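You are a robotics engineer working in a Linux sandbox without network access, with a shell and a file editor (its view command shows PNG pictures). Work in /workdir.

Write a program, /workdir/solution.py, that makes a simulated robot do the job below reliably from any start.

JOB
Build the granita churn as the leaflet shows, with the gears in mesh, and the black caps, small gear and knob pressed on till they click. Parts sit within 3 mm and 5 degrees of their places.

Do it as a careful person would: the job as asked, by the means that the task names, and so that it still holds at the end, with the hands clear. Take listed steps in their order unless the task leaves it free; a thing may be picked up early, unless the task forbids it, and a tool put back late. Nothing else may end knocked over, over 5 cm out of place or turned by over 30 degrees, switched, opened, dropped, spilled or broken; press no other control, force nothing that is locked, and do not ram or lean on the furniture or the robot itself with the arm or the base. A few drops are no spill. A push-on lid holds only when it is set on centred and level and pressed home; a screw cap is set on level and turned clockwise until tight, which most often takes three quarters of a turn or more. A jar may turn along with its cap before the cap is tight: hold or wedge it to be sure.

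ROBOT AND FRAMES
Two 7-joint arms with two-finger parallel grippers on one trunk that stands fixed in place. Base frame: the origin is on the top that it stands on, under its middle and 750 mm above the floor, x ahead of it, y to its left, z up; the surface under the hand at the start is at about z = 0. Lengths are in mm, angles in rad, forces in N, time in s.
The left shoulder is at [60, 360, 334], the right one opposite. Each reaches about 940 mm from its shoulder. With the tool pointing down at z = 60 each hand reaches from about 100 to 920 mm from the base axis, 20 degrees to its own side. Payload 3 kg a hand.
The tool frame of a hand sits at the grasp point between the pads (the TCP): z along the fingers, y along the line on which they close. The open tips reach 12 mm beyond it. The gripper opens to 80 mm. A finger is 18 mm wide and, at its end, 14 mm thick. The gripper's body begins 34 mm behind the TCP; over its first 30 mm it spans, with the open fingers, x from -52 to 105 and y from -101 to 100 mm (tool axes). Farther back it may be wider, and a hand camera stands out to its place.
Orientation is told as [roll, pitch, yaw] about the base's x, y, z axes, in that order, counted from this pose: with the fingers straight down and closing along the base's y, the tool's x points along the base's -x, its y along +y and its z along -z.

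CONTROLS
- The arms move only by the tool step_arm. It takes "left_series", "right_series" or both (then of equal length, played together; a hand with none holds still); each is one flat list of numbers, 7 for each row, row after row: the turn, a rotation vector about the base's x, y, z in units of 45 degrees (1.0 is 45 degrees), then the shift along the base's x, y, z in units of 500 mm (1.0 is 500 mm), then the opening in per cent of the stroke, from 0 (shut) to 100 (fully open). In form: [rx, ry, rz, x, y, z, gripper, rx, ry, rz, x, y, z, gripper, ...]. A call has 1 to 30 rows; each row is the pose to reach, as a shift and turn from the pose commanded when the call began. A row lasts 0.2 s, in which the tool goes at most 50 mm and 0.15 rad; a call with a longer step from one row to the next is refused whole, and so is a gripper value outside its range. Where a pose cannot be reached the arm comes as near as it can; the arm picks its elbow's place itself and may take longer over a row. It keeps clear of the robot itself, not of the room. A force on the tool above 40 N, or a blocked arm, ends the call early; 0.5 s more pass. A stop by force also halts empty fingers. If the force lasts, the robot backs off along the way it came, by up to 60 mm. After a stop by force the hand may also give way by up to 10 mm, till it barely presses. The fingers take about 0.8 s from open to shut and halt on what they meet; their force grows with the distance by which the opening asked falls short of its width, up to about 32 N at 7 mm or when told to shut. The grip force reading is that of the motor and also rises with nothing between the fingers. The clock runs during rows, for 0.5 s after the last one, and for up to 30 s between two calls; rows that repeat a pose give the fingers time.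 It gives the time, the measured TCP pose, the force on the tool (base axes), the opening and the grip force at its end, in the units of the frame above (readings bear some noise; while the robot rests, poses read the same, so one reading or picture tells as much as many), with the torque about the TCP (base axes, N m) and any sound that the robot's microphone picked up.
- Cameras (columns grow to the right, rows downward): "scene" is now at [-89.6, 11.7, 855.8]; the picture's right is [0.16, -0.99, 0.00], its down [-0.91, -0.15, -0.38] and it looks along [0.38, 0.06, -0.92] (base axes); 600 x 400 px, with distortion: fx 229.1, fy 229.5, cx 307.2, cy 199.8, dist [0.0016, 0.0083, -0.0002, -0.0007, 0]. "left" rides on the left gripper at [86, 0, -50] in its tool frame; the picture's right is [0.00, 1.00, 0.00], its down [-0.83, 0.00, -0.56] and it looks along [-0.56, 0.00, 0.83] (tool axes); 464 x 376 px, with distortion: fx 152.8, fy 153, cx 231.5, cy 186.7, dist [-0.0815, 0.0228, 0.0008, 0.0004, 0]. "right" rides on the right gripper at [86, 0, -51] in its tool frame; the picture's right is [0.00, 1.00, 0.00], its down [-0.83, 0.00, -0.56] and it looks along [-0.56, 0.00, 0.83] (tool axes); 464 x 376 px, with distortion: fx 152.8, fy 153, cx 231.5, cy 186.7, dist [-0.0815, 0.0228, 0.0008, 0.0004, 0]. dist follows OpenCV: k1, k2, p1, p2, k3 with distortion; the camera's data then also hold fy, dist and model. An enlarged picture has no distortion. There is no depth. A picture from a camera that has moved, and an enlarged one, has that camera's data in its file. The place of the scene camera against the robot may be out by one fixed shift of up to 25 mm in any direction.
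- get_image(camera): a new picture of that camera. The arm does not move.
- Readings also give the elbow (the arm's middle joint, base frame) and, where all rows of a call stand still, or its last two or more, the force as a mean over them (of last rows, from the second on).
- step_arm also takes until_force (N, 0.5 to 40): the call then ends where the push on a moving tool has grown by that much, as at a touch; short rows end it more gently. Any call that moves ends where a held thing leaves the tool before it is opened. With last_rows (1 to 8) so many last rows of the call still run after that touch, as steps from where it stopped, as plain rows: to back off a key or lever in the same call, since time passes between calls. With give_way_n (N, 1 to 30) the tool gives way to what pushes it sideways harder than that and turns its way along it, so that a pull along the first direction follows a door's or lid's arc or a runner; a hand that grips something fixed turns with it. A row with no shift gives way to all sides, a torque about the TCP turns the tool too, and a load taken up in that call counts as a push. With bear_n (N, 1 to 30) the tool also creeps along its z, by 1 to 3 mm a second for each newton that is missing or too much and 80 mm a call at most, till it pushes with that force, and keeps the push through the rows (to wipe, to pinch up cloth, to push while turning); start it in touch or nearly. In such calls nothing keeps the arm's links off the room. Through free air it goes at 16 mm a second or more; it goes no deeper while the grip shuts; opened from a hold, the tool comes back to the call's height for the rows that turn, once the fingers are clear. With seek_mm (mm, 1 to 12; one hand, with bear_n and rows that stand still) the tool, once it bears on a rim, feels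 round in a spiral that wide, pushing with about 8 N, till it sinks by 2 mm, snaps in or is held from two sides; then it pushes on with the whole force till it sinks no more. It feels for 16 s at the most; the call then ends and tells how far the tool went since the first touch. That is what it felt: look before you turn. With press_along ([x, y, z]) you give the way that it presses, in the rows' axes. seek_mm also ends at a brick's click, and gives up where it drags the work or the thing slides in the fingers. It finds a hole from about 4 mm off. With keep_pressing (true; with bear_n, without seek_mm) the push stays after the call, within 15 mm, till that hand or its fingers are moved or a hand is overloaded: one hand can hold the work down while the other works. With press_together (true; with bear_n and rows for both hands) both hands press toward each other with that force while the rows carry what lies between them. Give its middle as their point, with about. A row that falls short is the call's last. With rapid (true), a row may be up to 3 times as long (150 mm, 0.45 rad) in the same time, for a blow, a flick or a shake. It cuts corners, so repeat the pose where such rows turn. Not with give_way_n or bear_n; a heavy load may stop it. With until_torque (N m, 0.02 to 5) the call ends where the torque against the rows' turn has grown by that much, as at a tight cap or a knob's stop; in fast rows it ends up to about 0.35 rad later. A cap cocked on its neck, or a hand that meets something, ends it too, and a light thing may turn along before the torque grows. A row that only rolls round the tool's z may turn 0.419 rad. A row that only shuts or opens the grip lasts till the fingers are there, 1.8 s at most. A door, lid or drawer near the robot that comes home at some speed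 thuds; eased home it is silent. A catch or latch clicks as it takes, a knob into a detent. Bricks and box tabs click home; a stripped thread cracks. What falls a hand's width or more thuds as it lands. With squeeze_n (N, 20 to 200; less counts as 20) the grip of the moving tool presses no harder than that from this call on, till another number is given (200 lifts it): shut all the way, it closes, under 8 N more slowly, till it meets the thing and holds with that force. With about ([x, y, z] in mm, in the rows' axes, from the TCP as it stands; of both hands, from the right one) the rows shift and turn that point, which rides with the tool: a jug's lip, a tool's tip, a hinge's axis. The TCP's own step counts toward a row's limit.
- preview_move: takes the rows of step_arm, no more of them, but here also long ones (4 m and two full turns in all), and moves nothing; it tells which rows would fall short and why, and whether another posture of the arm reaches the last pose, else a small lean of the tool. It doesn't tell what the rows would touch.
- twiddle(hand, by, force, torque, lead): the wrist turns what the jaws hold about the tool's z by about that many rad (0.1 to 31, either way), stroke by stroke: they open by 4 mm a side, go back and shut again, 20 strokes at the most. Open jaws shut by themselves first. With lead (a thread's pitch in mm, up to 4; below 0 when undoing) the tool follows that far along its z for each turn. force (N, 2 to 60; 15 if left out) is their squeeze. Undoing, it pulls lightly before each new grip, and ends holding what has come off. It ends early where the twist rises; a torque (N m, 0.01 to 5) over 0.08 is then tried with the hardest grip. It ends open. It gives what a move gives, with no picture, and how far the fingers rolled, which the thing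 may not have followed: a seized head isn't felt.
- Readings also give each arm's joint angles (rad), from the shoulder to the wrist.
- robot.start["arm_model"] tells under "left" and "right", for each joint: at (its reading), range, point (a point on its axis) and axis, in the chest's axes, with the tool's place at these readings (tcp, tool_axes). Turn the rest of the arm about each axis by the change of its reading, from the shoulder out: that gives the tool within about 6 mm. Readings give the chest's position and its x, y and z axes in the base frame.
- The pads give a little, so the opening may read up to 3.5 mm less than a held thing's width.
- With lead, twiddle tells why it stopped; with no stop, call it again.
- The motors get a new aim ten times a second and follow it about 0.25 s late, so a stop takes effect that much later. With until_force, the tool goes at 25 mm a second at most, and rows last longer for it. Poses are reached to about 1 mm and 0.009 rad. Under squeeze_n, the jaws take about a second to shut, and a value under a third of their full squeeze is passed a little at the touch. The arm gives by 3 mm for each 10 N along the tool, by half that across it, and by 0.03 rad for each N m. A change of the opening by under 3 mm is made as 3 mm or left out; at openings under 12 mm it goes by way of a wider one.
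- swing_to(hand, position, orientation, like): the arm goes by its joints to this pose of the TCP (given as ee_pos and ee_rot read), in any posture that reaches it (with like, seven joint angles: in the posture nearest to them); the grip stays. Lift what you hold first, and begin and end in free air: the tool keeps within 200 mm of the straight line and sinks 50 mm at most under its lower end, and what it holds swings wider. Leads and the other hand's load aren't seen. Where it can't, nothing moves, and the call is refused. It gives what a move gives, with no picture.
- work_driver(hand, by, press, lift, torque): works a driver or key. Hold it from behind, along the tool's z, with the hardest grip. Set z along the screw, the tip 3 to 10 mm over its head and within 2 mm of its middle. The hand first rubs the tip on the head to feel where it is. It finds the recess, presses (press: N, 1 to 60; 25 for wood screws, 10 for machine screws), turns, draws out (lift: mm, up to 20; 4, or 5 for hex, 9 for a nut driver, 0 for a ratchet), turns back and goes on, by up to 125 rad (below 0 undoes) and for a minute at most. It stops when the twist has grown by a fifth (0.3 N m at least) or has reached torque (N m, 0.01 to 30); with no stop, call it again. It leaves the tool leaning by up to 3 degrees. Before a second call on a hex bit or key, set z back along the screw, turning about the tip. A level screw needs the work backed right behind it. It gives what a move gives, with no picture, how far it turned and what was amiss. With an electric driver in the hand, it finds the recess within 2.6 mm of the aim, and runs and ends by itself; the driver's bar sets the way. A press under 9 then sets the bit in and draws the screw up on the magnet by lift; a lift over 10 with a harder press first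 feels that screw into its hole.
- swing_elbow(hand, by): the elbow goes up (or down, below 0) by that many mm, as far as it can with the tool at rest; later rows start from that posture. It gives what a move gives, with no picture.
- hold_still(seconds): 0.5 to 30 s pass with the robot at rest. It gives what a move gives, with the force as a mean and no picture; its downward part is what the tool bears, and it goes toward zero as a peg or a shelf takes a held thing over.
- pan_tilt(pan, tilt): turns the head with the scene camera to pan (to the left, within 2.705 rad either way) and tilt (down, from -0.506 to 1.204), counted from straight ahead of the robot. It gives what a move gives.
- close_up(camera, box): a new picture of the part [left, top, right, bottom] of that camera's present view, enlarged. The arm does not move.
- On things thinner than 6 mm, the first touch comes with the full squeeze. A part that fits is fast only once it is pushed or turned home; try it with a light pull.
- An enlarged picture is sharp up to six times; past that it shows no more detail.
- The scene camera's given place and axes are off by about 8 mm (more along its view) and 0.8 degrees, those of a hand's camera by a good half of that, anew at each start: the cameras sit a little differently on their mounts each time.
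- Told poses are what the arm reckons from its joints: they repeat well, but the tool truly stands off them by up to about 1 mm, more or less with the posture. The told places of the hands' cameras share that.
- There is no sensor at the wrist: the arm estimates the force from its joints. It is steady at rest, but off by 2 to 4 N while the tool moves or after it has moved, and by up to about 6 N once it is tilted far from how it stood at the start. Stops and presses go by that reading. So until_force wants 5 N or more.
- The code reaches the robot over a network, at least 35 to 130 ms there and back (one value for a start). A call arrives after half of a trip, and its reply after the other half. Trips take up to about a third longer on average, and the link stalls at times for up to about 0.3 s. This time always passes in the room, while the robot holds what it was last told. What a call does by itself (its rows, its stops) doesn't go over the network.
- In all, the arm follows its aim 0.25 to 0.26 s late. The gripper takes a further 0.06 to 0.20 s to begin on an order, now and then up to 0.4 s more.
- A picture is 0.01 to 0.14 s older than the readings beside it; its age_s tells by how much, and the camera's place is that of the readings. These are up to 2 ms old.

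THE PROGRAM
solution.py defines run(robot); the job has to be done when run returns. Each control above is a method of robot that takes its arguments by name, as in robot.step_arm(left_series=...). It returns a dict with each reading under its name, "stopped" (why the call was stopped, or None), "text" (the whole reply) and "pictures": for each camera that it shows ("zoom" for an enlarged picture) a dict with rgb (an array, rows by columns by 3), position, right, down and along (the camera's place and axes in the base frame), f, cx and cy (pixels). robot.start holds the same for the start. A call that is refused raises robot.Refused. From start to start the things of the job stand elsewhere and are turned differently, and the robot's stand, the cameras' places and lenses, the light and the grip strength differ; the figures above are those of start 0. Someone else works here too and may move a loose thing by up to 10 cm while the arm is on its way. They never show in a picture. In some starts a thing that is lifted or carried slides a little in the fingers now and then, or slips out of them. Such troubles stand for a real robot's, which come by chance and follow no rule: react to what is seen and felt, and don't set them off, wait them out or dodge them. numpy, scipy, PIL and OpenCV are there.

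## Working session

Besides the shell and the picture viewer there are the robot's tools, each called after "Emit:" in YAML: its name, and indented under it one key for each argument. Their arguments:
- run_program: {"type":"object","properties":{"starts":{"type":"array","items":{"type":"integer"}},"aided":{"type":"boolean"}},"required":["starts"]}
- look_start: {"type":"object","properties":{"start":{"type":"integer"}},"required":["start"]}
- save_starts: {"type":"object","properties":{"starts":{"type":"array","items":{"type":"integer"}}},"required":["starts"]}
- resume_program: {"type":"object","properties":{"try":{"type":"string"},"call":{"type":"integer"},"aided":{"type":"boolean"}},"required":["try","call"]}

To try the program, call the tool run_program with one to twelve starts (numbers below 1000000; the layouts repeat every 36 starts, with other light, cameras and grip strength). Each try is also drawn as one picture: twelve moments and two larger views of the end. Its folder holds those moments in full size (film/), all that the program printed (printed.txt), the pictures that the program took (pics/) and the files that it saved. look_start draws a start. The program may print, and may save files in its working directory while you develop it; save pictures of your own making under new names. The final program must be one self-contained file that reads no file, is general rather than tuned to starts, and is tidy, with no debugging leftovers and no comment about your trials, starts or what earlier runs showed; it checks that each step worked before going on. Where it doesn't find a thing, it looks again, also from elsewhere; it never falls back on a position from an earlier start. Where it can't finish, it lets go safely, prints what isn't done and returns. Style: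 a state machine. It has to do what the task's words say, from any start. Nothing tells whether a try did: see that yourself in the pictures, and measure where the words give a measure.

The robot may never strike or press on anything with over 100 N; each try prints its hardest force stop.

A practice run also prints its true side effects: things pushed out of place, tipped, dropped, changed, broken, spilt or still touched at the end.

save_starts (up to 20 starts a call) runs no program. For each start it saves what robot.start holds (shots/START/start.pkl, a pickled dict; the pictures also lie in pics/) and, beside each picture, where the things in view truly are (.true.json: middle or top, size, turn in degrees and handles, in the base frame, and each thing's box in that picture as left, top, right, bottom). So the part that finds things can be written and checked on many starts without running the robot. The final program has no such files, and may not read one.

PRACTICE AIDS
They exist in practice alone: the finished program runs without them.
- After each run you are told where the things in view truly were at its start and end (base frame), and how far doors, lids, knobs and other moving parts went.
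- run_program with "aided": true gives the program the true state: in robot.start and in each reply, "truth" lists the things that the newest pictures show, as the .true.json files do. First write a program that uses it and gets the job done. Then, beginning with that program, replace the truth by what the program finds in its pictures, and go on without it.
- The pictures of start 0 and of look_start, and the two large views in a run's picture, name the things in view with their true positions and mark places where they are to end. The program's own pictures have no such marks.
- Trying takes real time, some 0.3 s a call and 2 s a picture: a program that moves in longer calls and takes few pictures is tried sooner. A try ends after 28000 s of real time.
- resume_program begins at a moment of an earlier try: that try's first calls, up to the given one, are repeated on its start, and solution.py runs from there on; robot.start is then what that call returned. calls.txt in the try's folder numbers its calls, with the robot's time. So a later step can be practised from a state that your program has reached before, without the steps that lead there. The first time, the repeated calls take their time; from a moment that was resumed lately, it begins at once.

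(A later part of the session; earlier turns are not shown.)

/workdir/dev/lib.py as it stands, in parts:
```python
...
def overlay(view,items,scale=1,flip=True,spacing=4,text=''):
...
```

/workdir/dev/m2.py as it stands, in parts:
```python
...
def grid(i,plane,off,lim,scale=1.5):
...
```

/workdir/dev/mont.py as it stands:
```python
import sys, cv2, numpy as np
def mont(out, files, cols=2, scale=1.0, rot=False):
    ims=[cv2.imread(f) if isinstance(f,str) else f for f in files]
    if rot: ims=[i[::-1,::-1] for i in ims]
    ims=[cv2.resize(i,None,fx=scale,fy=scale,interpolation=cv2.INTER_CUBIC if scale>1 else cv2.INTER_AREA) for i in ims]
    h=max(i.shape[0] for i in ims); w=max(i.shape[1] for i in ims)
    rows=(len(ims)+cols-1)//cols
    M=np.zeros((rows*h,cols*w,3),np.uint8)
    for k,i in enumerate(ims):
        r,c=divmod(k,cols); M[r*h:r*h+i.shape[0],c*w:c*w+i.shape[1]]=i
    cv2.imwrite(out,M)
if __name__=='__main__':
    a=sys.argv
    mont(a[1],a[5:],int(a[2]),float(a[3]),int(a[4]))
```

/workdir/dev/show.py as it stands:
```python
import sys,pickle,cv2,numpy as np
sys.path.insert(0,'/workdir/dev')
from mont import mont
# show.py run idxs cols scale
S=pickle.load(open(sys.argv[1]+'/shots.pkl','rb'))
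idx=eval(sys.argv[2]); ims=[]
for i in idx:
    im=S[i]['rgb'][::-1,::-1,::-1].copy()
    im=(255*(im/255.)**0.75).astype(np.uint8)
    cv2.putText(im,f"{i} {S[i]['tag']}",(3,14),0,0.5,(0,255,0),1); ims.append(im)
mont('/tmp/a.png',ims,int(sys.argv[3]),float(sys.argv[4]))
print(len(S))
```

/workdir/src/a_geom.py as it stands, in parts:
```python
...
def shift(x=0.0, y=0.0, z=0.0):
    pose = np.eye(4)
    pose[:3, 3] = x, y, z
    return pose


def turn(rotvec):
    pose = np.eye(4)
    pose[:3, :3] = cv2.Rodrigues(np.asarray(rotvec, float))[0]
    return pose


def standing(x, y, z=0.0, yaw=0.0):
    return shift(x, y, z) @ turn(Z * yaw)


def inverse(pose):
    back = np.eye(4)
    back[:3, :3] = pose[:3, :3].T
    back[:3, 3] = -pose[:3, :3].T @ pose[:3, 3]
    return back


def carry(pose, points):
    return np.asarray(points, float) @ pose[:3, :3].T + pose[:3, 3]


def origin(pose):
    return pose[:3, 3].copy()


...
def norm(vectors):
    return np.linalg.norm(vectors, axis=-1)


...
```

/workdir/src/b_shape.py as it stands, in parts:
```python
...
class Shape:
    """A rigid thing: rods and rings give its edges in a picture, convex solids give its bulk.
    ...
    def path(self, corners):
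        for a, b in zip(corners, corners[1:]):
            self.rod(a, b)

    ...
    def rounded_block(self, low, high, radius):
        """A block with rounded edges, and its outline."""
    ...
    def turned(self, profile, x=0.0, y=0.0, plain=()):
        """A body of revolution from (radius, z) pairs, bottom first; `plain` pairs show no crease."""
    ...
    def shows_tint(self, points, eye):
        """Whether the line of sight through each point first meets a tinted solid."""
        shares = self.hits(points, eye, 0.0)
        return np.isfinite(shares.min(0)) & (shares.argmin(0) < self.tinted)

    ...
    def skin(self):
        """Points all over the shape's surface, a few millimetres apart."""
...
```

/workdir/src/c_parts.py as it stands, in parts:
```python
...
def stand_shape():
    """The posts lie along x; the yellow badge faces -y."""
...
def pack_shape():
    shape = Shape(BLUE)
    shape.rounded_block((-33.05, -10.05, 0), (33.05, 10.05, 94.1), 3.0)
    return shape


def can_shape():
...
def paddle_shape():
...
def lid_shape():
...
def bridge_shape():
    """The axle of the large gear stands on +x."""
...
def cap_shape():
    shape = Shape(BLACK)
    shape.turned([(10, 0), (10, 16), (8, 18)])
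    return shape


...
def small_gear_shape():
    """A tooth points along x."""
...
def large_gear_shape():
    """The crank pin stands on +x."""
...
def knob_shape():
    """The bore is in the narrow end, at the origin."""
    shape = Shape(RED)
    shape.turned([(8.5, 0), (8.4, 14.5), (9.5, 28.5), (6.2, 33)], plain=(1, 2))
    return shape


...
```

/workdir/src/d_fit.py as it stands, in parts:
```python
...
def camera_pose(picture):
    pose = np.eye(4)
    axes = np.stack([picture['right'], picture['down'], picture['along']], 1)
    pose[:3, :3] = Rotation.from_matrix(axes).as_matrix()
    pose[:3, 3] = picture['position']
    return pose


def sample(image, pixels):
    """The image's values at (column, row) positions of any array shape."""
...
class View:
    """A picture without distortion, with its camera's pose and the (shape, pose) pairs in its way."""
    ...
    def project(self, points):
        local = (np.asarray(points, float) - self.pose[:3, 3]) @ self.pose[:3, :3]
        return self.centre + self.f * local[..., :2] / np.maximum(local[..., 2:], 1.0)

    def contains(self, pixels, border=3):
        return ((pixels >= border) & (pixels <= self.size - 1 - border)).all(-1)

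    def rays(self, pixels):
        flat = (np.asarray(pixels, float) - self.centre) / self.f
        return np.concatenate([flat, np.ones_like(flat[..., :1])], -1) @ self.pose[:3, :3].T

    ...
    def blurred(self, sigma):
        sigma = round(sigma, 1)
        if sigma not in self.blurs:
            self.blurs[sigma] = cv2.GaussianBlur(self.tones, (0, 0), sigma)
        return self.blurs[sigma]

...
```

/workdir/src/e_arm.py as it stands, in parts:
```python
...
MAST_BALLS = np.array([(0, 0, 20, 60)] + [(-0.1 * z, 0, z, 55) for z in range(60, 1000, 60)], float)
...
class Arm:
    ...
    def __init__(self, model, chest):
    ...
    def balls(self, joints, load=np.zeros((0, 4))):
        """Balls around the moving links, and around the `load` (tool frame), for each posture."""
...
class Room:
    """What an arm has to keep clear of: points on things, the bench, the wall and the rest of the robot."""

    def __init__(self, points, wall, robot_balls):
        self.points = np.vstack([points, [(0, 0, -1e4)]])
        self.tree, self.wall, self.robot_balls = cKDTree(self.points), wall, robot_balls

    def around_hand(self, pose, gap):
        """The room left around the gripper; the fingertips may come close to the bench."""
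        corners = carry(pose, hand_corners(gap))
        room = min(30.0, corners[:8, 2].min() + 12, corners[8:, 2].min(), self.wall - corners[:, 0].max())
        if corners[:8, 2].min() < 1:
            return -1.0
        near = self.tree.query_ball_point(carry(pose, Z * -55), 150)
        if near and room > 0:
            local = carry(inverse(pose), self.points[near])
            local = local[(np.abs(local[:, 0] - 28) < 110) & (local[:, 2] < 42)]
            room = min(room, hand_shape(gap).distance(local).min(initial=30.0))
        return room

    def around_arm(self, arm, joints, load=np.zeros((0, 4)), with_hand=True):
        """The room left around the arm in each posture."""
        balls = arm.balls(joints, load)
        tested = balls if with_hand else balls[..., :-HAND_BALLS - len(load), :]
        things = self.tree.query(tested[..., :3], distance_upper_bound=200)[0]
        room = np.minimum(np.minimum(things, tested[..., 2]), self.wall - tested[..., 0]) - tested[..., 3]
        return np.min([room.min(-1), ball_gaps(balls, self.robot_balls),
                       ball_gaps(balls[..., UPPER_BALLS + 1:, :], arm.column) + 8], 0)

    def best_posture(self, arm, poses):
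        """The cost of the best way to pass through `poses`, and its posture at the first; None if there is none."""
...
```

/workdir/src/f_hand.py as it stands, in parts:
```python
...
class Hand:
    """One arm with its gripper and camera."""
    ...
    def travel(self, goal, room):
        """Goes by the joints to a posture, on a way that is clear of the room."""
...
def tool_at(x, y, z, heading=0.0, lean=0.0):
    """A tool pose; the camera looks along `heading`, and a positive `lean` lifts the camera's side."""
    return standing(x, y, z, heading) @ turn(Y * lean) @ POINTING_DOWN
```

View /tmp/a.png

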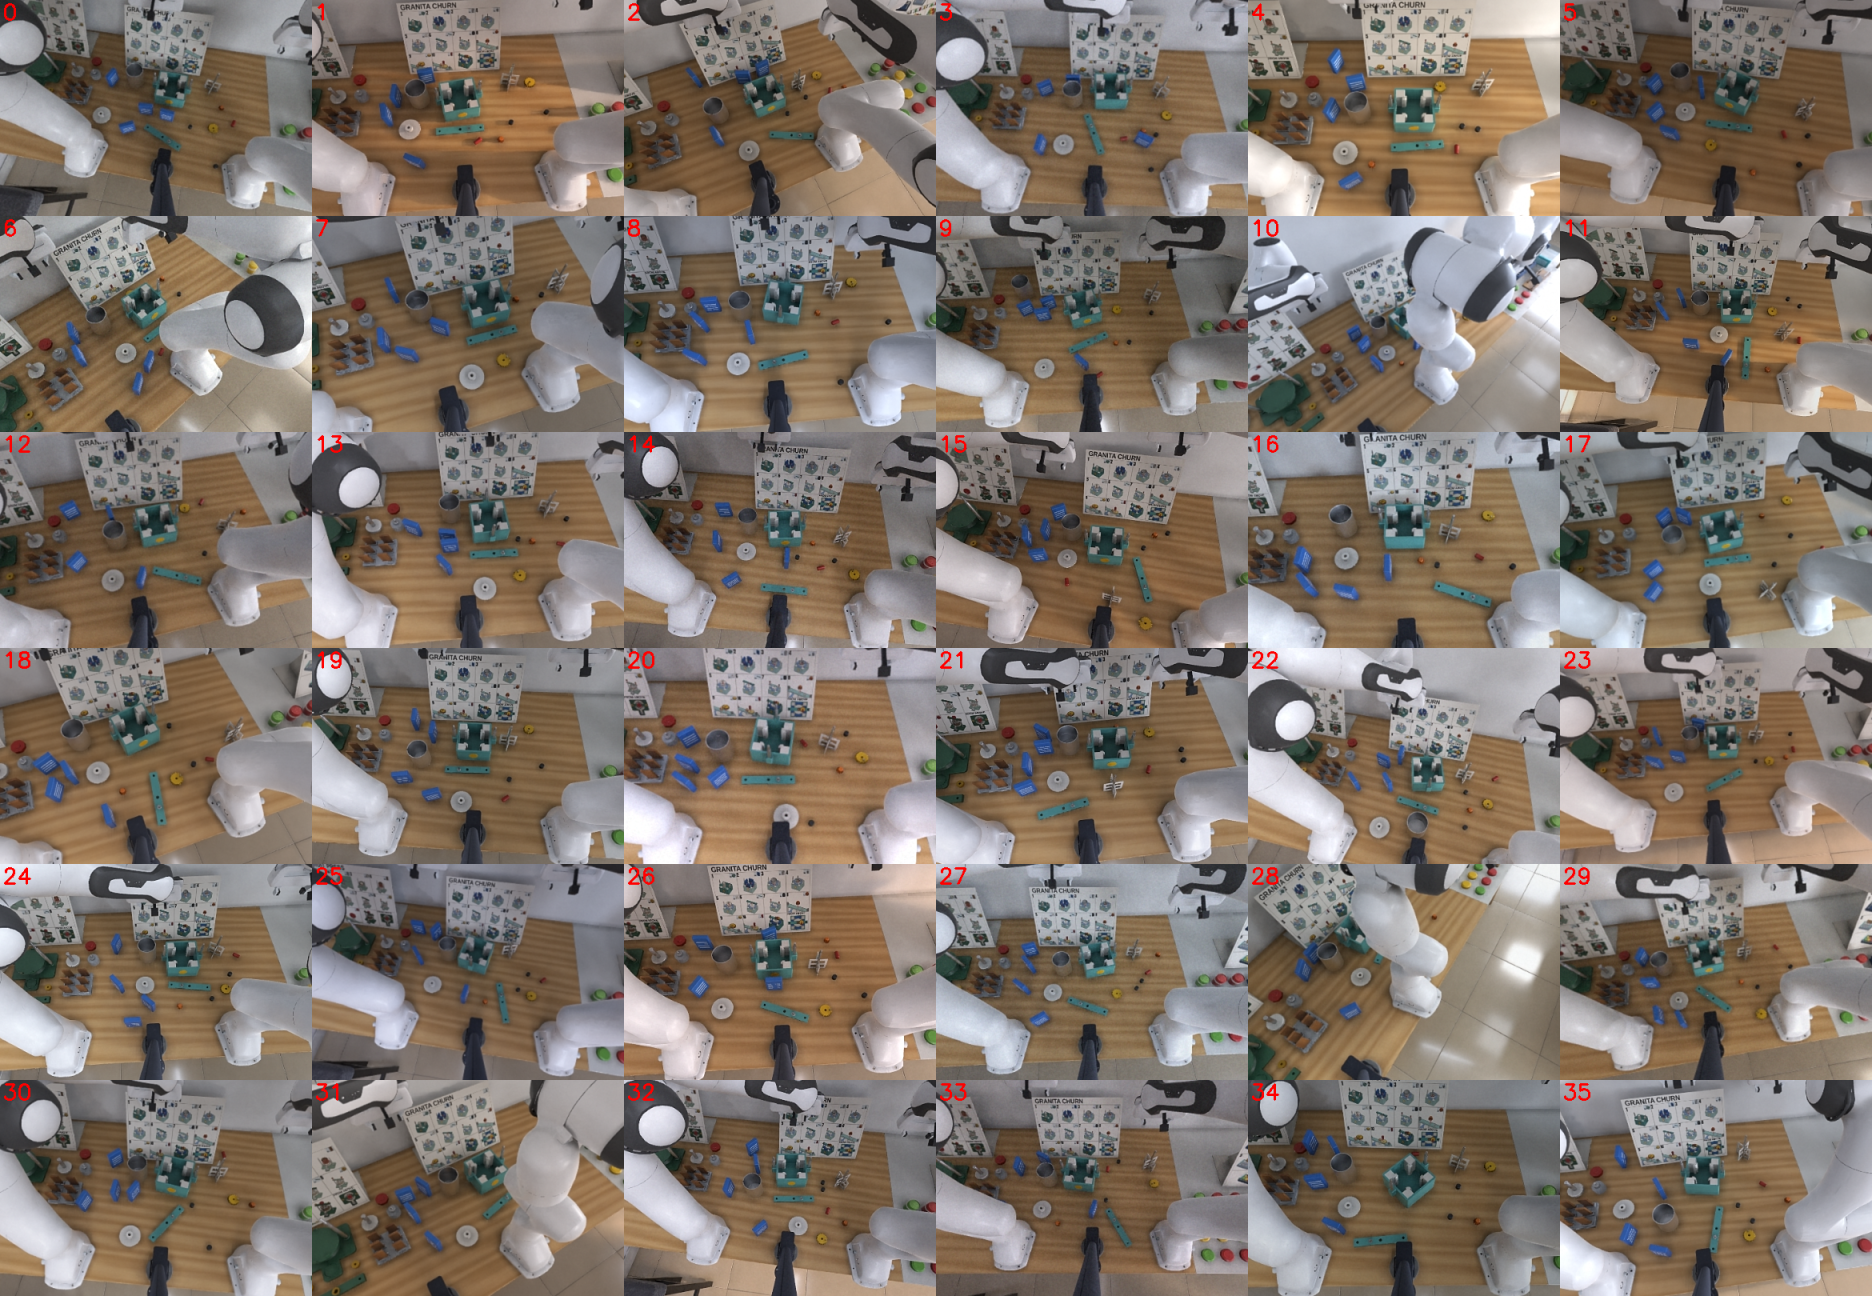

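```bash
cd /workdir && python3 - <<'E'
import json,glob,pickle
import numpy as np
own=['churn stand','chiller pack','freezing can','churn paddle','can lid','gear bridge','large gear','locking cap','small gear','crank knob']
for n in range(36):
    T={}
    for f in glob.glob(f'shots/{n}/pics/*.true.json'):
        for t in json.load(open(f))['things']: T[(t['name'],tuple(t['centre']))]=t
    out=[]
    for (k,c),t in T.items():
        if k in own:
            d=np.hypot(c[0],c[1]);dr=np.hypot(c[0]-60,abs(c[1])-360)
            if d<185: out.append(f'MAST {k} {c[:2]} {t["yaw"]}')
            if dr<175: out.append(f'base {k} {c[:2]}')
    print(n,sum(k in own for k,c in T),out)
E
```

```text
0 14 ['base can lid (204.0, 337.0)', 'MAST gear bridge (147.0, 20.0) -114.0', 'base locking cap (55.0, -239.0)']
1 14 []
2 14 ['MAST can lid (151.0, 10.0) 65.0']
3 14 ['base chiller pack (162.0, 228.0)', 'base locking cap (81.0, -233.0)']
4 14 ['MAST chiller pack (49.0, 161.0) -62.0', 'MAST small gear (111.0, 100.0) -159.0']
5 14 ['base chiller pack (184.0, 250.0)', 'base locking cap (137.0, -276.0)', 'MAST small gear (81.0, -97.0) 135.0']
6 13 ['MAST chiller pack (106.0, -135.0) 127.0', 'base chiller pack (147.0, -223.0)', 'base locking cap (155.0, -432.0)', 'base crank knob (158.0, -298.0)']
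7 13 ['MAST can lid (103.0, -92.0) -12.0', 'base large gear (128.0, -220.0)']
8 14 ['base chiller pack (198.0, 293.0)', 'MAST gear bridge (171.0, -35.0) 100.0', 'base locking cap (67.0, -241.0)']
9 14 ['MAST chiller pack (138.0, 34.0) -134.0', 'base can lid (132.0, 203.0)', 'MAST crank knob (88.0, -39.0) -60.0']
10 14 ['base chiller pack (207.0, -430.0)', 'base small gear (187.0, -292.0)', 'base crank knob (145.0, -449.0)']
11 14 ['MAST chiller pack (118.0, -33.0) -30.0', 'base small gear (89.0, -225.0)']
12 14 ['MAST chiller pack (154.0, -23.0) 153.0', 'base locking cap (210.0, -304.0)']
13 14 ['MAST can lid (116.0, -68.0) 106.0']
14 14 ['base chiller pack (130.0, 204.0)', 'MAST gear bridge (118.0, -14.0) -92.0', 'base large gear (207.0, -321.0)']
15 14 ['MAST churn paddle (123.0, -25.0) 83.0', 'MAST large gear (52.0, -166.0) 158.0']
16 14 ['base chiller pack (211.0, 330.0)']
17 14 ['base chiller pack (141.0, 223.0)', 'base churn paddle (85.0, -209.0)', 'MAST can lid (151.0, 6.0) 37.0', 'base locking cap (197.0, -271.0)']
18 14 ['MAST chiller pack (117.0, 80.0) -179.0', 'MAST gear bridge (135.0, -99.0) 171.0', 'base crank knob (211.0, -341.0)']
19 14 ['base chiller pack (207.0, 303.0)', 'MAST can lid (128.0, 53.0) 103.0']
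20 14 ['base chiller pack (229.0, 336.0)', 'MAST can lid (110.0, -20.0) 169.0', 'MAST locking cap (86.0, -106.0) -141.0']
21 14 ['MAST gear bridge (145.0, 83.0) -79.0']
22 14 ['MAST freezing can (131.0, 16.0) 160.0']
23 14 []
24 14 ['MAST chiller pack (175.0, 17.0) -134.0', 'MAST chiller pack (96.0, 83.0) -90.0', 'base locking cap (193.0, -274.0)']
25 14 ['MAST small gear (177.0, -32.0) 54.0']
26 14 ['base can lid (175.0, 238.0)', 'MAST gear bridge (149.0, -12.0) -111.0', 'base locking cap (199.0, -345.0)']
27 14 ['base chiller pack (116.0, 216.0)', 'MAST gear bridge (179.0, 7.0) 68.0']
28 13 ['base chiller pack (174.0, -480.0)']
29 14 ['MAST chiller pack (73.0, 130.0) 20.0', 'base chiller pack (107.0, 227.0)', 'MAST gear bridge (156.0, -23.0) 46.0', 'base large gear (47.0, -233.0)', 'base locking cap (179.0, -247.0)']
30 14 ['MAST can lid (126.0, 132.0) 14.0', 'base locking cap (105.0, -197.0)']
31 14 ['base gear bridge (232.0, -387.0)', 'base locking cap (153.0, -421.0)']
32 14 ['MAST chiller pack (85.0, 124.0) 139.0', 'MAST can lid (126.0, -43.0) -59.0', 'MAST large gear (79.0, -155.0) -13.0', 'base small gear (165.0, -259.0)']
33 13 ['MAST chiller pack (169.0, -2.0) 161.0', 'base can lid (182.0, 248.0)', 'MAST gear bridge (96.0, -121.0) 29.0']
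34 14 ['base chiller pack (144.0, 253.0)', 'MAST gear bridge (101.0, 88.0) 95.0', 'base small gear (171.0, -281.0)']
35 14 ['base chiller pack (179.0, 281.0)', 'MAST gear bridge (170.0, -62.0) 164.0']
```

```bash
cd /workdir && python3 - <<'E'
import re
s=open('src/e_arm.py').read()
s=s.replace('''    def __init__(self, points, wall, robot_balls):
        self.points = np.vstack([points, [(0, 0, -1e4)]])
        self.tree, self.wall, self.robot_balls = cKDTree(self.points), wall, robot_balls
''','''    def __init__(self, points, walls, robot_balls):
        self.points = np.vstack([points, [(0, 0, -1e4)]])
        self.tree, self.walls, self.robot_balls = cKDTree(self.points), np.array(walls), robot_balls
''')
s=s.replace("self.wall - corners[:, 0].max())","(self.walls - corners[:, :2]).min())")
s=s.replace("self.wall - tested[..., 0]) - tested[..., 3]","(self.walls - tested[..., :2]).min(-1))\n        room -= tested[..., 3]")
s=s.replace("the bench, the wall and the rest","the bench, the walls and the rest")
open('src/e_arm.py','w').write(s)
E
cat > solution.py <<'E'
import sys,time; sys.path.insert(0,'/workdir/dev')
from lib import *
def run(robot):
    H={n:Hand(robot,n) for n in('left','right')};shots=[]
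    def room(h):
        o=H['left' if h.name=='right' else 'right']
        return Room(np.zeros((0,3)),(700,700),np.vstack([MAST_BALLS,o.arm.column,o.arm.balls(o.joints)]))
    def go(h,pose):
        r=room(h);b=r.best_posture(h.arm,[pose])
        if b is None: print('no posture',h.name,origin(pose));return False
        try: h.travel(b[1],r)
        except Trouble as e: print(e,origin(pose));return False
        return True
    def keep(tag,h,pic): shots.append(dict(pic,tag=tag,cam=h.name,state={k:v for k,v in h.reading.items() if k not in('pictures','text','arm_model')}))
    go(H['left'],tool_at(260,470,450))
    h=H['right']
    for x,y,z,hd,lean in ((200,-200,330,2.4,-0.5),(250,-100,330,2.9,-0.6),(100,-230,300,1.9,-0.6),(200,-200,520,2.4,-0.9),(100,-230,520,1.9,-0.9),(220,-200,260,2.4,0)):
        if go(h,tool_at(x,y,z,hd,lean)): keep('mast',h,robot.get_image(camera='right')['pictures']['right'])
    go(h,tool_at(260,-500,450))
    h=H['left']
    for x,y,z,hd,lean in ((200,200,330,-2.4,-0.5),(100,230,300,-1.9,-0.6),(100,230,520,-1.9,-0.9)):
        if go(h,tool_at(x,y,z,hd,lean)): keep('mast',h,robot.get_image(camera='left')['pictures']['left'])
    pickle.dump(shots,open('shots.pkl','wb'))
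E
```

```text
(no output)
```

Emit:
run_program:
  starts: [0]

```text
start 0: the program ran to its end; ended at 37 s after 46 calls; force stops 0; side effects: none; picture: runs/008_start0/film.png
truly, at the start (base frame, mm): churn stand middle [391.0, 16.0, 82.0], turned -91.0 degrees; chiller pack middle [246.0, 17.0, 47.0], turned -96.0 degrees; chiller pack middle [402.0, 329.0, 47.0], turned 159.0 degrees; chiller pack middle [260.0, 122.0, 47.0], turned -88.0 degrees; chiller pack middle [153.0, 188.0, 47.0], turned 117.0 degrees; freezing can middle [433.0, 212.0, 53.0], turned 134.0 degrees; churn paddle middle [455.0, -192.0, 75.0], turned -15.0 degrees; can lid middle [204.0, 337.0, 14.0], turned 14.0 degrees; gear bridge middle [147.0, 20.0, 13.0], turned -114.0 degrees; large gear middle [233.0, -217.0, 13.0], turned -87.0 degrees; locking cap middle [221.0, -106.0, 9.0], turned -68.0 degrees; locking cap middle [55.0, -239.0, 9.0], turned -131.0 degrees; small gear middle [351.0, -253.0, 11.0], turned 113.0 degrees; crank knob middle [276.0, -315.0, 9.0], turned -19.0 degrees; leaflet middle [621.0, 86.0, 133.0], turned -89.0 degrees; granita pot middle [280.0, -565.0, 28.0], turned -90.0 degrees
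truly, at the end (base frame, mm): churn stand middle [391.0, 16.0, 82.0], turned -91.0 degrees; chiller pack middle [246.0, 17.0, 47.0], turned -96.0 degrees; chiller pack middle [402.0, 329.0, 47.0], turned 159.0 degrees; chiller pack middle [260.0, 122.0, 47.0], turned -88.0 degrees; chiller pack middle [153.0, 188.0, 47.0], turned 117.0 degrees; freezing can middle [433.0, 212.0, 53.0], turned 134.0 degrees; churn paddle middle [455.0, -192.0, 75.0], turned -15.0 degrees; can lid middle [204.0, 337.0, 14.0], turned 14.0 degrees; gear bridge middle [147.0, 20.0, 13.0], turned -114.0 degrees; large gear middle [233.0, -217.0, 13.0], turned -87.0 degrees; locking cap middle [221.0, -106.0, 9.0], turned -68.0 degrees; locking cap middle [55.0, -239.0, 9.0], turned -131.0 degrees; small gear middle [351.0, -253.0, 11.0], turned 113.0 degrees; crank knob middle [276.0, -315.0, 9.0], turned -19.0 degrees; granita pot middle [280.0, -565.0, 28.0], turned -90.0 degrees; granita pot middle [195.0, -565.0, 28.0], turned -90.0 degrees
the right arm found no clear way [ 200. -200.  330.]
no posture right [ 100. -230.  300.]
the left arm found no clear way [200. 200. 330.]
no posture left [100. 230. 300.]
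```

```bash
cd /workdir && python3 dev/show.py runs/008_start0 "range(5)" 3 1.3
```

```text
5
```

View /tmp/a.png

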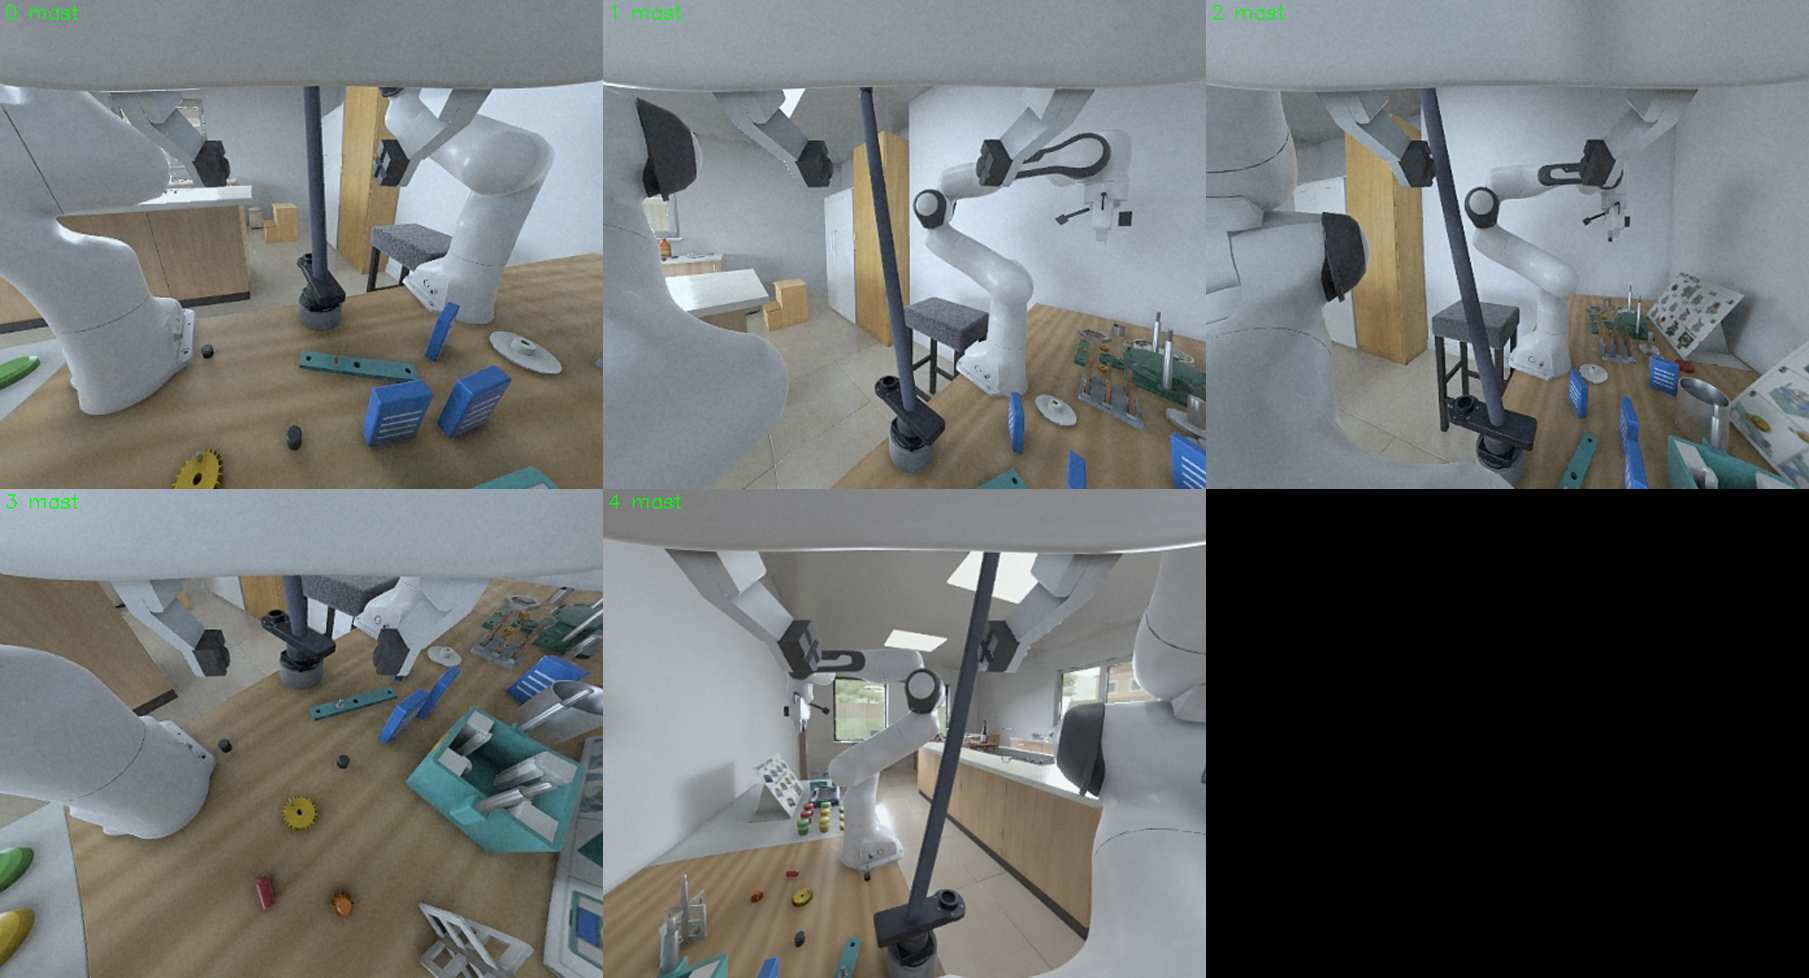

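```bash
cd /workdir && cat > /tmp/m.py <<'E'
import sys;sys.path.insert(0,'dev')
from lib import *
S=pickle.load(open('runs/008_start0/shots.pkl','rb'));M=pickle.load(open('dev/mounts0.pkl','rb'))
V=[View(s,camera_pose(s)@M[s['cam']]) for s in S]
sh=Shape()
sh.turned([(42,0),(42,95)])
sh.rounded_block((-85,-28,105),(75,28,128),0)
sh.rod((10,0,128),(-60,0,850),18)
for y in(360,-360):
    sh.turned([(72,0),(62,140)],60,y)
    sh.path([(-40,y+95,0),(45,y+95,0),(45,y+95,15),(-40,y+95,15)]);sh.path([(-40,y-95,0),(45,y-95,0),(45,y-95,15),(-40,y-95,15)])
ims=[overlay(v,[(sh,np.eye(4))],2,spacing=3) for v in V]
mont('/tmp/a.png',[ims[i][150:] for i in(0,2,3,4)],2,1)
E
python3 /tmp/m.py
```

```text
(no output)
```

View /tmp/a.png

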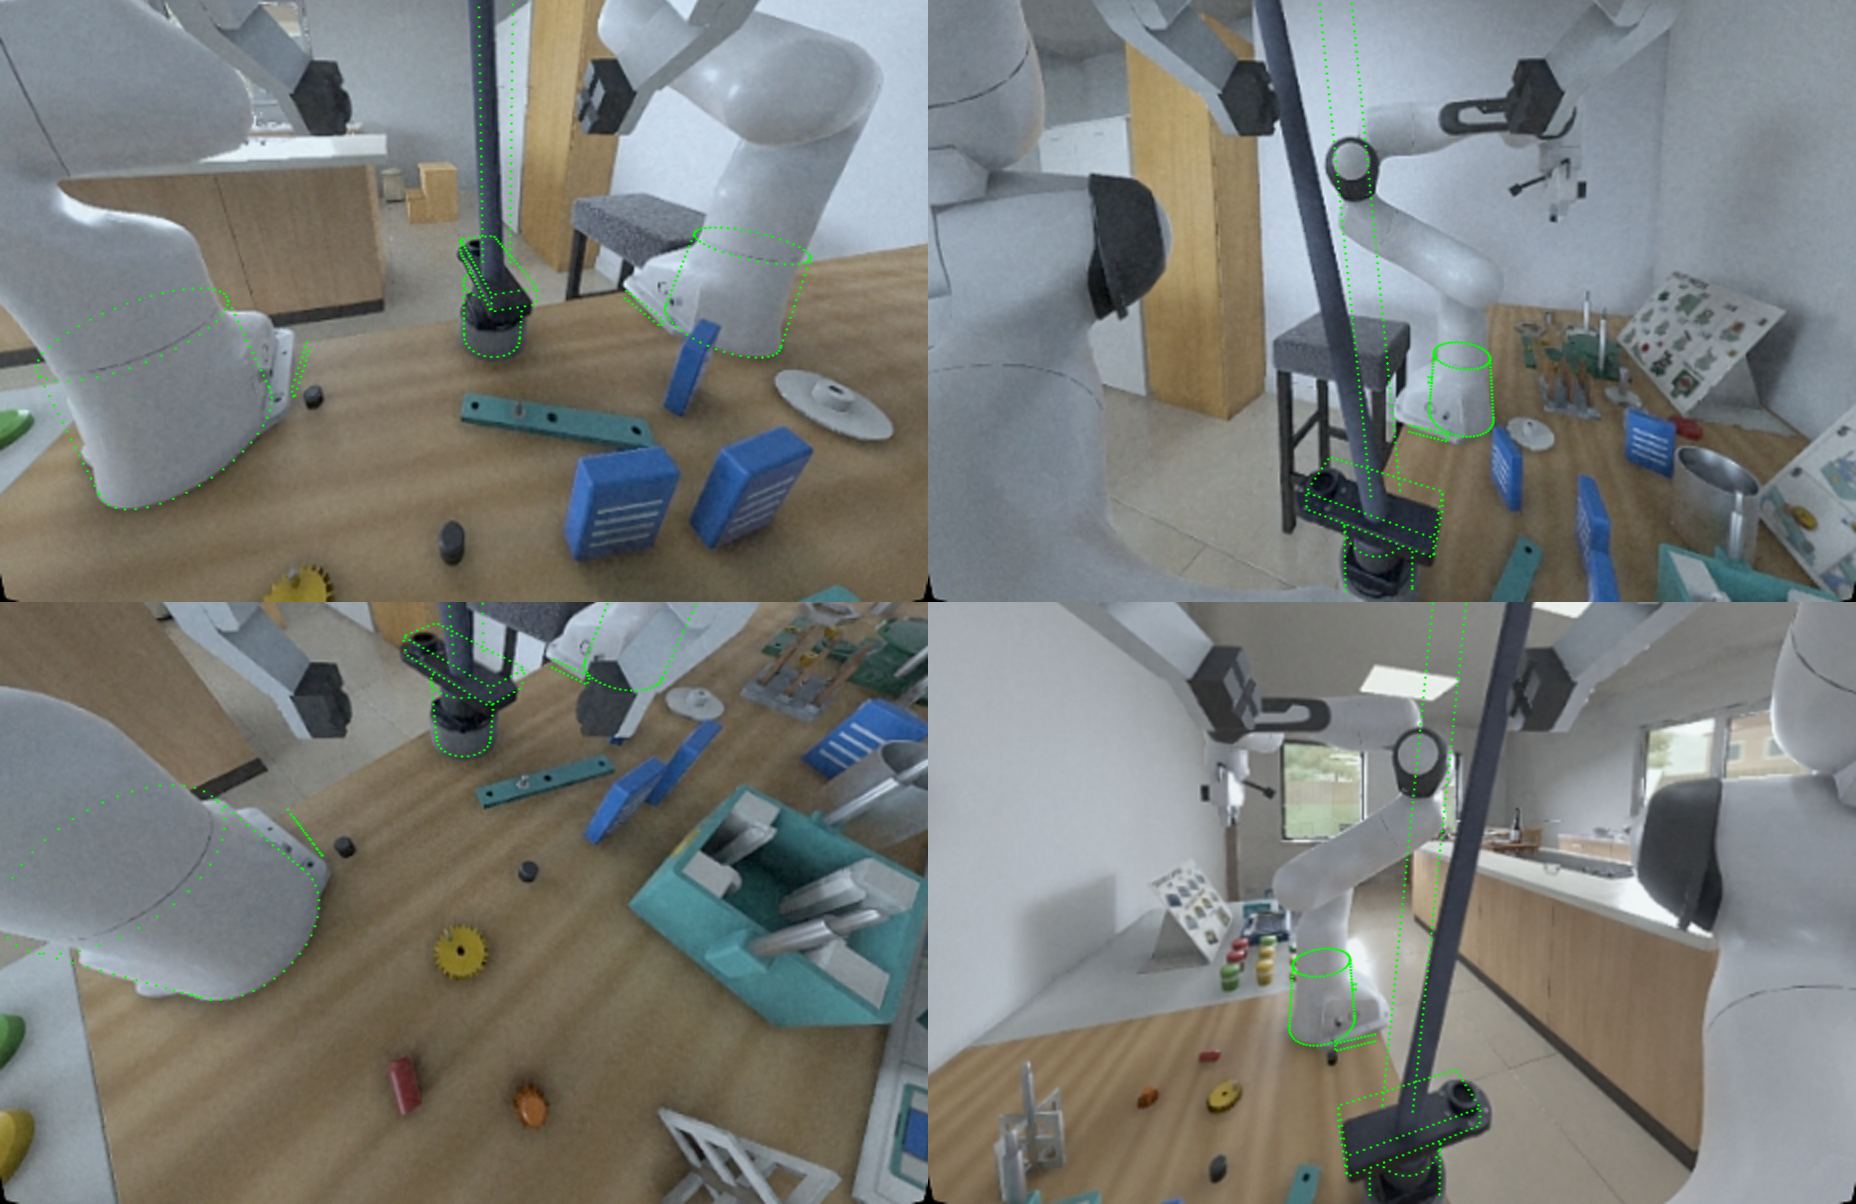

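```bash
cd /workdir
cat > /tmp/c.py <<'E'
import sys;sys.path.insert(0,'dev')
from lib import *
SH={'churn stand':stand_shape(),'chiller pack':pack_shape(),'freezing can':can_shape(),'churn paddle':paddle_shape(),'can lid':lid_shape(),'gear bridge':bridge_shape(),'large gear':large_gear_shape(),'locking cap':cap_shape(),'small gear':small_gear_shape(),'crank knob':knob_shape()}
def tpose(t):
    p=standing(*t['centre'][:2],0,np.radians(t['yaw']))
    if t['name']=='crank knob': p=p@shift(16.5,0,8.6)@turn(-Y*np.radians(87))
    return p
np.set_printoptions(precision=2,suppress=True,linewidth=200)
for n in (0,2,6,10):
    S=pickle.load(open(f'runs/007_start{n}/shots.pkl','rb'));T=pickle.load(open(f'runs/007_start{n}/truth.pkl','rb'))
    V=[View(s,camera_pose(s)) for s in S if s['tag']=='survey']
    W=[]
    for v in V:
        t=v.blurred(1.0).reshape(-1,3);m=(t[:,2]>0.25)&(t[:,1]>0.1)&(t[:,1]<0.5);w=np.median(t[m],0);W.append(w);v.wood=w
    print(n,'wood L',np.array(W)[:,0],'\n  a',np.array(W)[:,1],'\n  b',np.array(W)[:,2], 'spread',np.percentile(t[m]-w,[2,98],axis=0).ravel())
    for name in SH:
        out=[]
        for t in T:
            if t['name']!=name: continue
            for v in V:
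                p=tpose(t);c=carry(p,SH[name].skin.mean(0))
                if not v.contains(v.project(c),20): continue
                px=np.stack(np.meshgrid(np.arange(-60,61.),np.arange(-60,61.)),-1).reshape(-1,2)+v.project(c)
                px=px[v.contains(px)]
                b=inverse(p);m=SH[name].shows_tint(carry(b,origin(v.pose)+v.rays(px)),carry(b,origin(v.pose)))
                d=sample(v.blurred(0.7),px[m])-v.wood
                d=d[norm(d)>0.2]
                if len(d): out.append(np.median(d,0))
        if out: print('  ',name,len(out),np.percentile(out,[15,50,85],axis=0).T.round(2).tolist())
E
python3 /tmp/c.py
```

```text
0 wood L [4.67 4.71 4.65 4.65 4.62 4.59 4.61 4.55 4.52 4.49 4.53 4.44 4.59 4.41 4.68] 
  a [0.13 0.15 0.15 0.15 0.15 0.15 0.15 0.14 0.14 0.18 0.19 0.19 0.19 0.19 0.2 ] 
  b [0.36 0.39 0.38 0.39 0.38 0.38 0.37 0.36 0.36 0.4  0.41 0.4  0.41 0.4  0.42] spread [-0.54 -0.05 -0.1   0.21  0.04  0.08]
   churn stand 5 [[-0.54, -0.3, -0.2], [-0.67, -0.64, -0.62], [-0.67, -0.65, -0.64]]
   chiller pack 21 [[-0.15, -0.1, -0.05], [-0.73, -0.63, -0.56], [-1.26, -1.19, -1.12]]
   freezing can 6 [[-0.28, -0.22, -0.2], [-0.25, -0.21, -0.17], [-0.49, -0.45, -0.34]]
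   churn paddle 7 [[0.02, 0.05, 0.13], [-0.2, -0.18, -0.17], [-0.4, -0.37, -0.34]]
   can lid 6 [[0.31, 0.41, 0.48], [-0.24, -0.23, -0.23], [-0.46, -0.45, -0.44]]
   gear bridge 3 [[-0.15, -0.14, -0.08], [-0.75, -0.74, -0.74], [-0.75, -0.74, -0.73]]
   large gear 5 [[-0.14, -0.12, -0.1], [0.01, 0.01, 0.01], [0.75, 0.8, 0.82]]
   locking cap 10 [[-0.61, -0.58, -0.39], [-0.25, -0.23, -0.21], [-0.52, -0.49, -0.45]]
   small gear 6 [[-0.55, -0.38, -0.34], [0.36, 0.36, 0.37], [0.4, 0.42, 0.48]]
   crank knob 7 [[-0.49, -0.46, -0.41], [0.5, 0.57, 0.6], [0.0, 0.01, 0.03]]
2 wood L [4.79 4.76 4.74 4.74 4.68 4.69 4.62 4.59 4.65 4.67 4.68 4.58 4.71 4.68 4.79] 
  a [0.27 0.28 0.27 0.28 0.27 0.27 0.27 0.26 0.27 0.24 0.25 0.24 0.25 0.25 0.25] 
  b [0.53 0.54 0.53 0.53 0.51 0.51 0.5  0.49 0.49 0.46 0.47 0.46 0.47 0.46 0.48] spread [-0.51 -0.06 -0.12  0.18  0.04  0.07]
   churn stand 7 [[-0.58, -0.34, -0.21], [-0.68, -0.66, -0.62], [-0.68, -0.65, -0.63]]
   chiller pack 20 [[-0.27, -0.2, -0.07], [-0.7, -0.6, -0.49], [-1.23, -1.09, -0.97]]
   freezing can 7 [[-0.31, -0.26, -0.18], [-0.25, -0.25, -0.14], [-0.51, -0.5, -0.38]]
   churn paddle 7 [[-0.05, 0.02, 0.09], [-0.21, -0.2, -0.18], [-0.41, -0.39, -0.37]]
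   can lid 3 [[0.3, 0.31, 0.33], [-0.23, -0.23, -0.23], [-0.46, -0.45, -0.45]]
   gear bridge 3 [[-0.13, -0.06, -0.02], [-0.77, -0.77, -0.77], [-0.75, -0.74, -0.73]]
   large gear 5 [[-0.15, -0.13, -0.09], [0.01, 0.01, 0.02], [0.68, 0.72, 0.78]]
   locking cap 12 [[-0.74, -0.67, -0.58], [-0.24, -0.21, -0.17], [-0.49, -0.43, -0.37]]
   small gear 7 [[-0.5, -0.32, -0.28], [0.38, 0.4, 0.41], [0.48, 0.53, 0.6]]
   crank knob 5 [[-0.49, -0.47, -0.41], [0.59, 0.65, 0.69], [0.04, 0.05, 0.07]]
6 wood L [4.86 4.85 4.82 4.77 4.81 4.7  4.71 4.61 4.76 4.75 4.84 4.72 4.85 4.76 4.96] 
  a [0.18 0.18 0.17 0.17 0.17 0.17 0.17 0.17 0.17 0.2  0.2  0.19 0.2  0.2  0.2 ] 
  b [0.43 0.43 0.42 0.41 0.39 0.38 0.38 0.37 0.37 0.4  0.4  0.39 0.4  0.4  0.41] spread [-0.45 -0.05 -0.09  0.23  0.04  0.08]
   churn stand 7 [[-0.57, -0.34, -0.25], [-0.68, -0.67, -0.65], [-0.7, -0.66, -0.66]]
   chiller pack 17 [[-0.26, -0.17, -0.06], [-0.67, -0.57, -0.52], [-1.22, -1.11, -1.07]]
   freezing can 7 [[-0.37, -0.32, -0.27], [-0.25, -0.21, -0.14], [-0.5, -0.44, -0.32]]
   churn paddle 2 [[0.1, 0.12, 0.14], [-0.19, -0.18, -0.16], [-0.42, -0.39, -0.36]]
   can lid 5 [[0.26, 0.33, 0.37], [-0.24, -0.24, -0.23], [-0.47, -0.46, -0.45]]
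   gear bridge 5 [[-0.16, -0.14, -0.04], [-0.78, -0.77, -0.76], [-0.76, -0.74, -0.73]]
   large gear 7 [[-0.29, -0.14, 0.07], [-0.72, -0.26, -0.02], [-0.71, -0.47, 0.51]]
   locking cap 10 [[-0.7, -0.67, -0.55], [-0.21, -0.2, -0.17], [-0.47, -0.41, -0.36]]
   small gear 7 [[-0.37, -0.35, -0.22], [0.3, 0.36, 0.38], [0.34, 0.47, 0.49]]
   crank knob 3 [[-0.61, -0.53, -0.27], [-0.32, 0.59, 0.62], [-0.87, 0.02, 0.03]]
10 wood L [4.85 4.86 4.91 4.86 4.71 4.52 4.57 4.58 4.7  4.74 4.79 4.83 4.9  4.86] 
  a [0.24 0.24 0.23 0.22 0.21 0.2  0.21 0.2  0.21 0.21 0.21 0.21 0.21 0.21] 
  b [0.47 0.46 0.44 0.43 0.4  0.37 0.38 0.37 0.38 0.38 0.38 0.37 0.38 0.38] spread [-0.49 -0.05 -0.09  0.15  0.03  0.07]
   churn stand 5 [[-0.51, -0.38, -0.35], [-0.68, -0.64, -0.63], [-0.71, -0.66, -0.64]]
   chiller pack 20 [[-0.34, -0.12, -0.02], [-0.72, -0.6, -0.48], [-1.25, -1.13, -1.02]]
   freezing can 7 [[-0.48, -0.36, -0.25], [-0.27, -0.25, -0.2], [-0.54, -0.49, -0.4]]
   churn paddle 3 [[-0.16, -0.05, 0.05], [-0.18, -0.15, -0.13], [-0.41, -0.33, -0.32]]
   can lid 6 [[0.14, 0.21, 0.35], [-0.25, -0.24, -0.24], [-0.5, -0.48, -0.46]]
   gear bridge 5 [[-0.11, -0.04, -0.01], [-0.82, -0.81, -0.77], [-0.8, -0.77, -0.74]]
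   large gear 2 [[-0.2, -0.18, -0.16], [0.02, 0.02, 0.02], [0.83, 0.86, 0.89]]
   locking cap 10 [[-0.77, -0.68, -0.61], [-0.12, -0.04, -0.03], [-0.3, -0.15, -0.12]]
   small gear 3 [[-0.6, -0.42, -0.37], [0.29, 0.32, 0.34], [0.32, 0.33, 0.39]]
   crank knob 3 [[-0.45, -0.45, -0.44], [0.32, 0.34, 0.45], [-0.08, -0.05, -0.03]]
```

```bash
cd /workdir && cat > /tmp/c.py <<'E'
import sys;sys.path.insert(0,'dev')
from lib import *
import matplotlib; matplotlib.use('Agg'); import matplotlib.pyplot as plt
fig,ax=plt.subplots(2,2,figsize=(16,14))
for n,a in zip((0,2,6,10),ax.ravel()):
    S=pickle.load(open(f'runs/007_start{n}/shots.pkl','rb'))
    P=[];C=[]
    for s in S:
        if s['tag']!='survey':continue
        im=cv2.GaussianBlur(s['rgb'].astype(np.float32),(0,0),0.8)
        r,g,b=np.moveaxis(np.log(im+8),2,0);t=np.dstack([(r+g+b)/3,1.2*(r-g),0.6*(r+g)-1.2*b])
        gr=norm(np.dstack([norm(np.gradient(t,axis=0)[...,1:]),norm(np.gradient(t,axis=1)[...,1:])]))<0.06
        t=t[gr];m=(t[:,2]>0.28)&(t[:,1]>0.1)&(t[:,1]<0.5);w=np.median(t[m],0)
        d=t-w;k=np.unique(np.round(d[:,1:]/0.02),axis=0,return_index=True)[1];P.append(d[k]);C.append((im[gr][k]/255)**0.7)
    P=np.vstack(P);C=np.vstack(C);a.scatter(P[:,1],P[:,2],c=C.clip(0,1),s=5);a.grid();a.set_aspect('equal');a.set_xlim(-1.3,1.3);a.set_ylim(-1.7,1.4)
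plt.tight_layout();plt.savefig('/tmp/a.png',dpi=80)
E
python3 /tmp/c.py
```

```text
Traceback (most recent call last):
  File "/tmp/c.py", line 3, in <module>
    import matplotlib; matplotlib.use('Agg'); import matplotlib.pyplot as plt
    ^^^^^^^^^^^^^^^^^
ModuleNotFoundError: No module named 'matplotlib'
```

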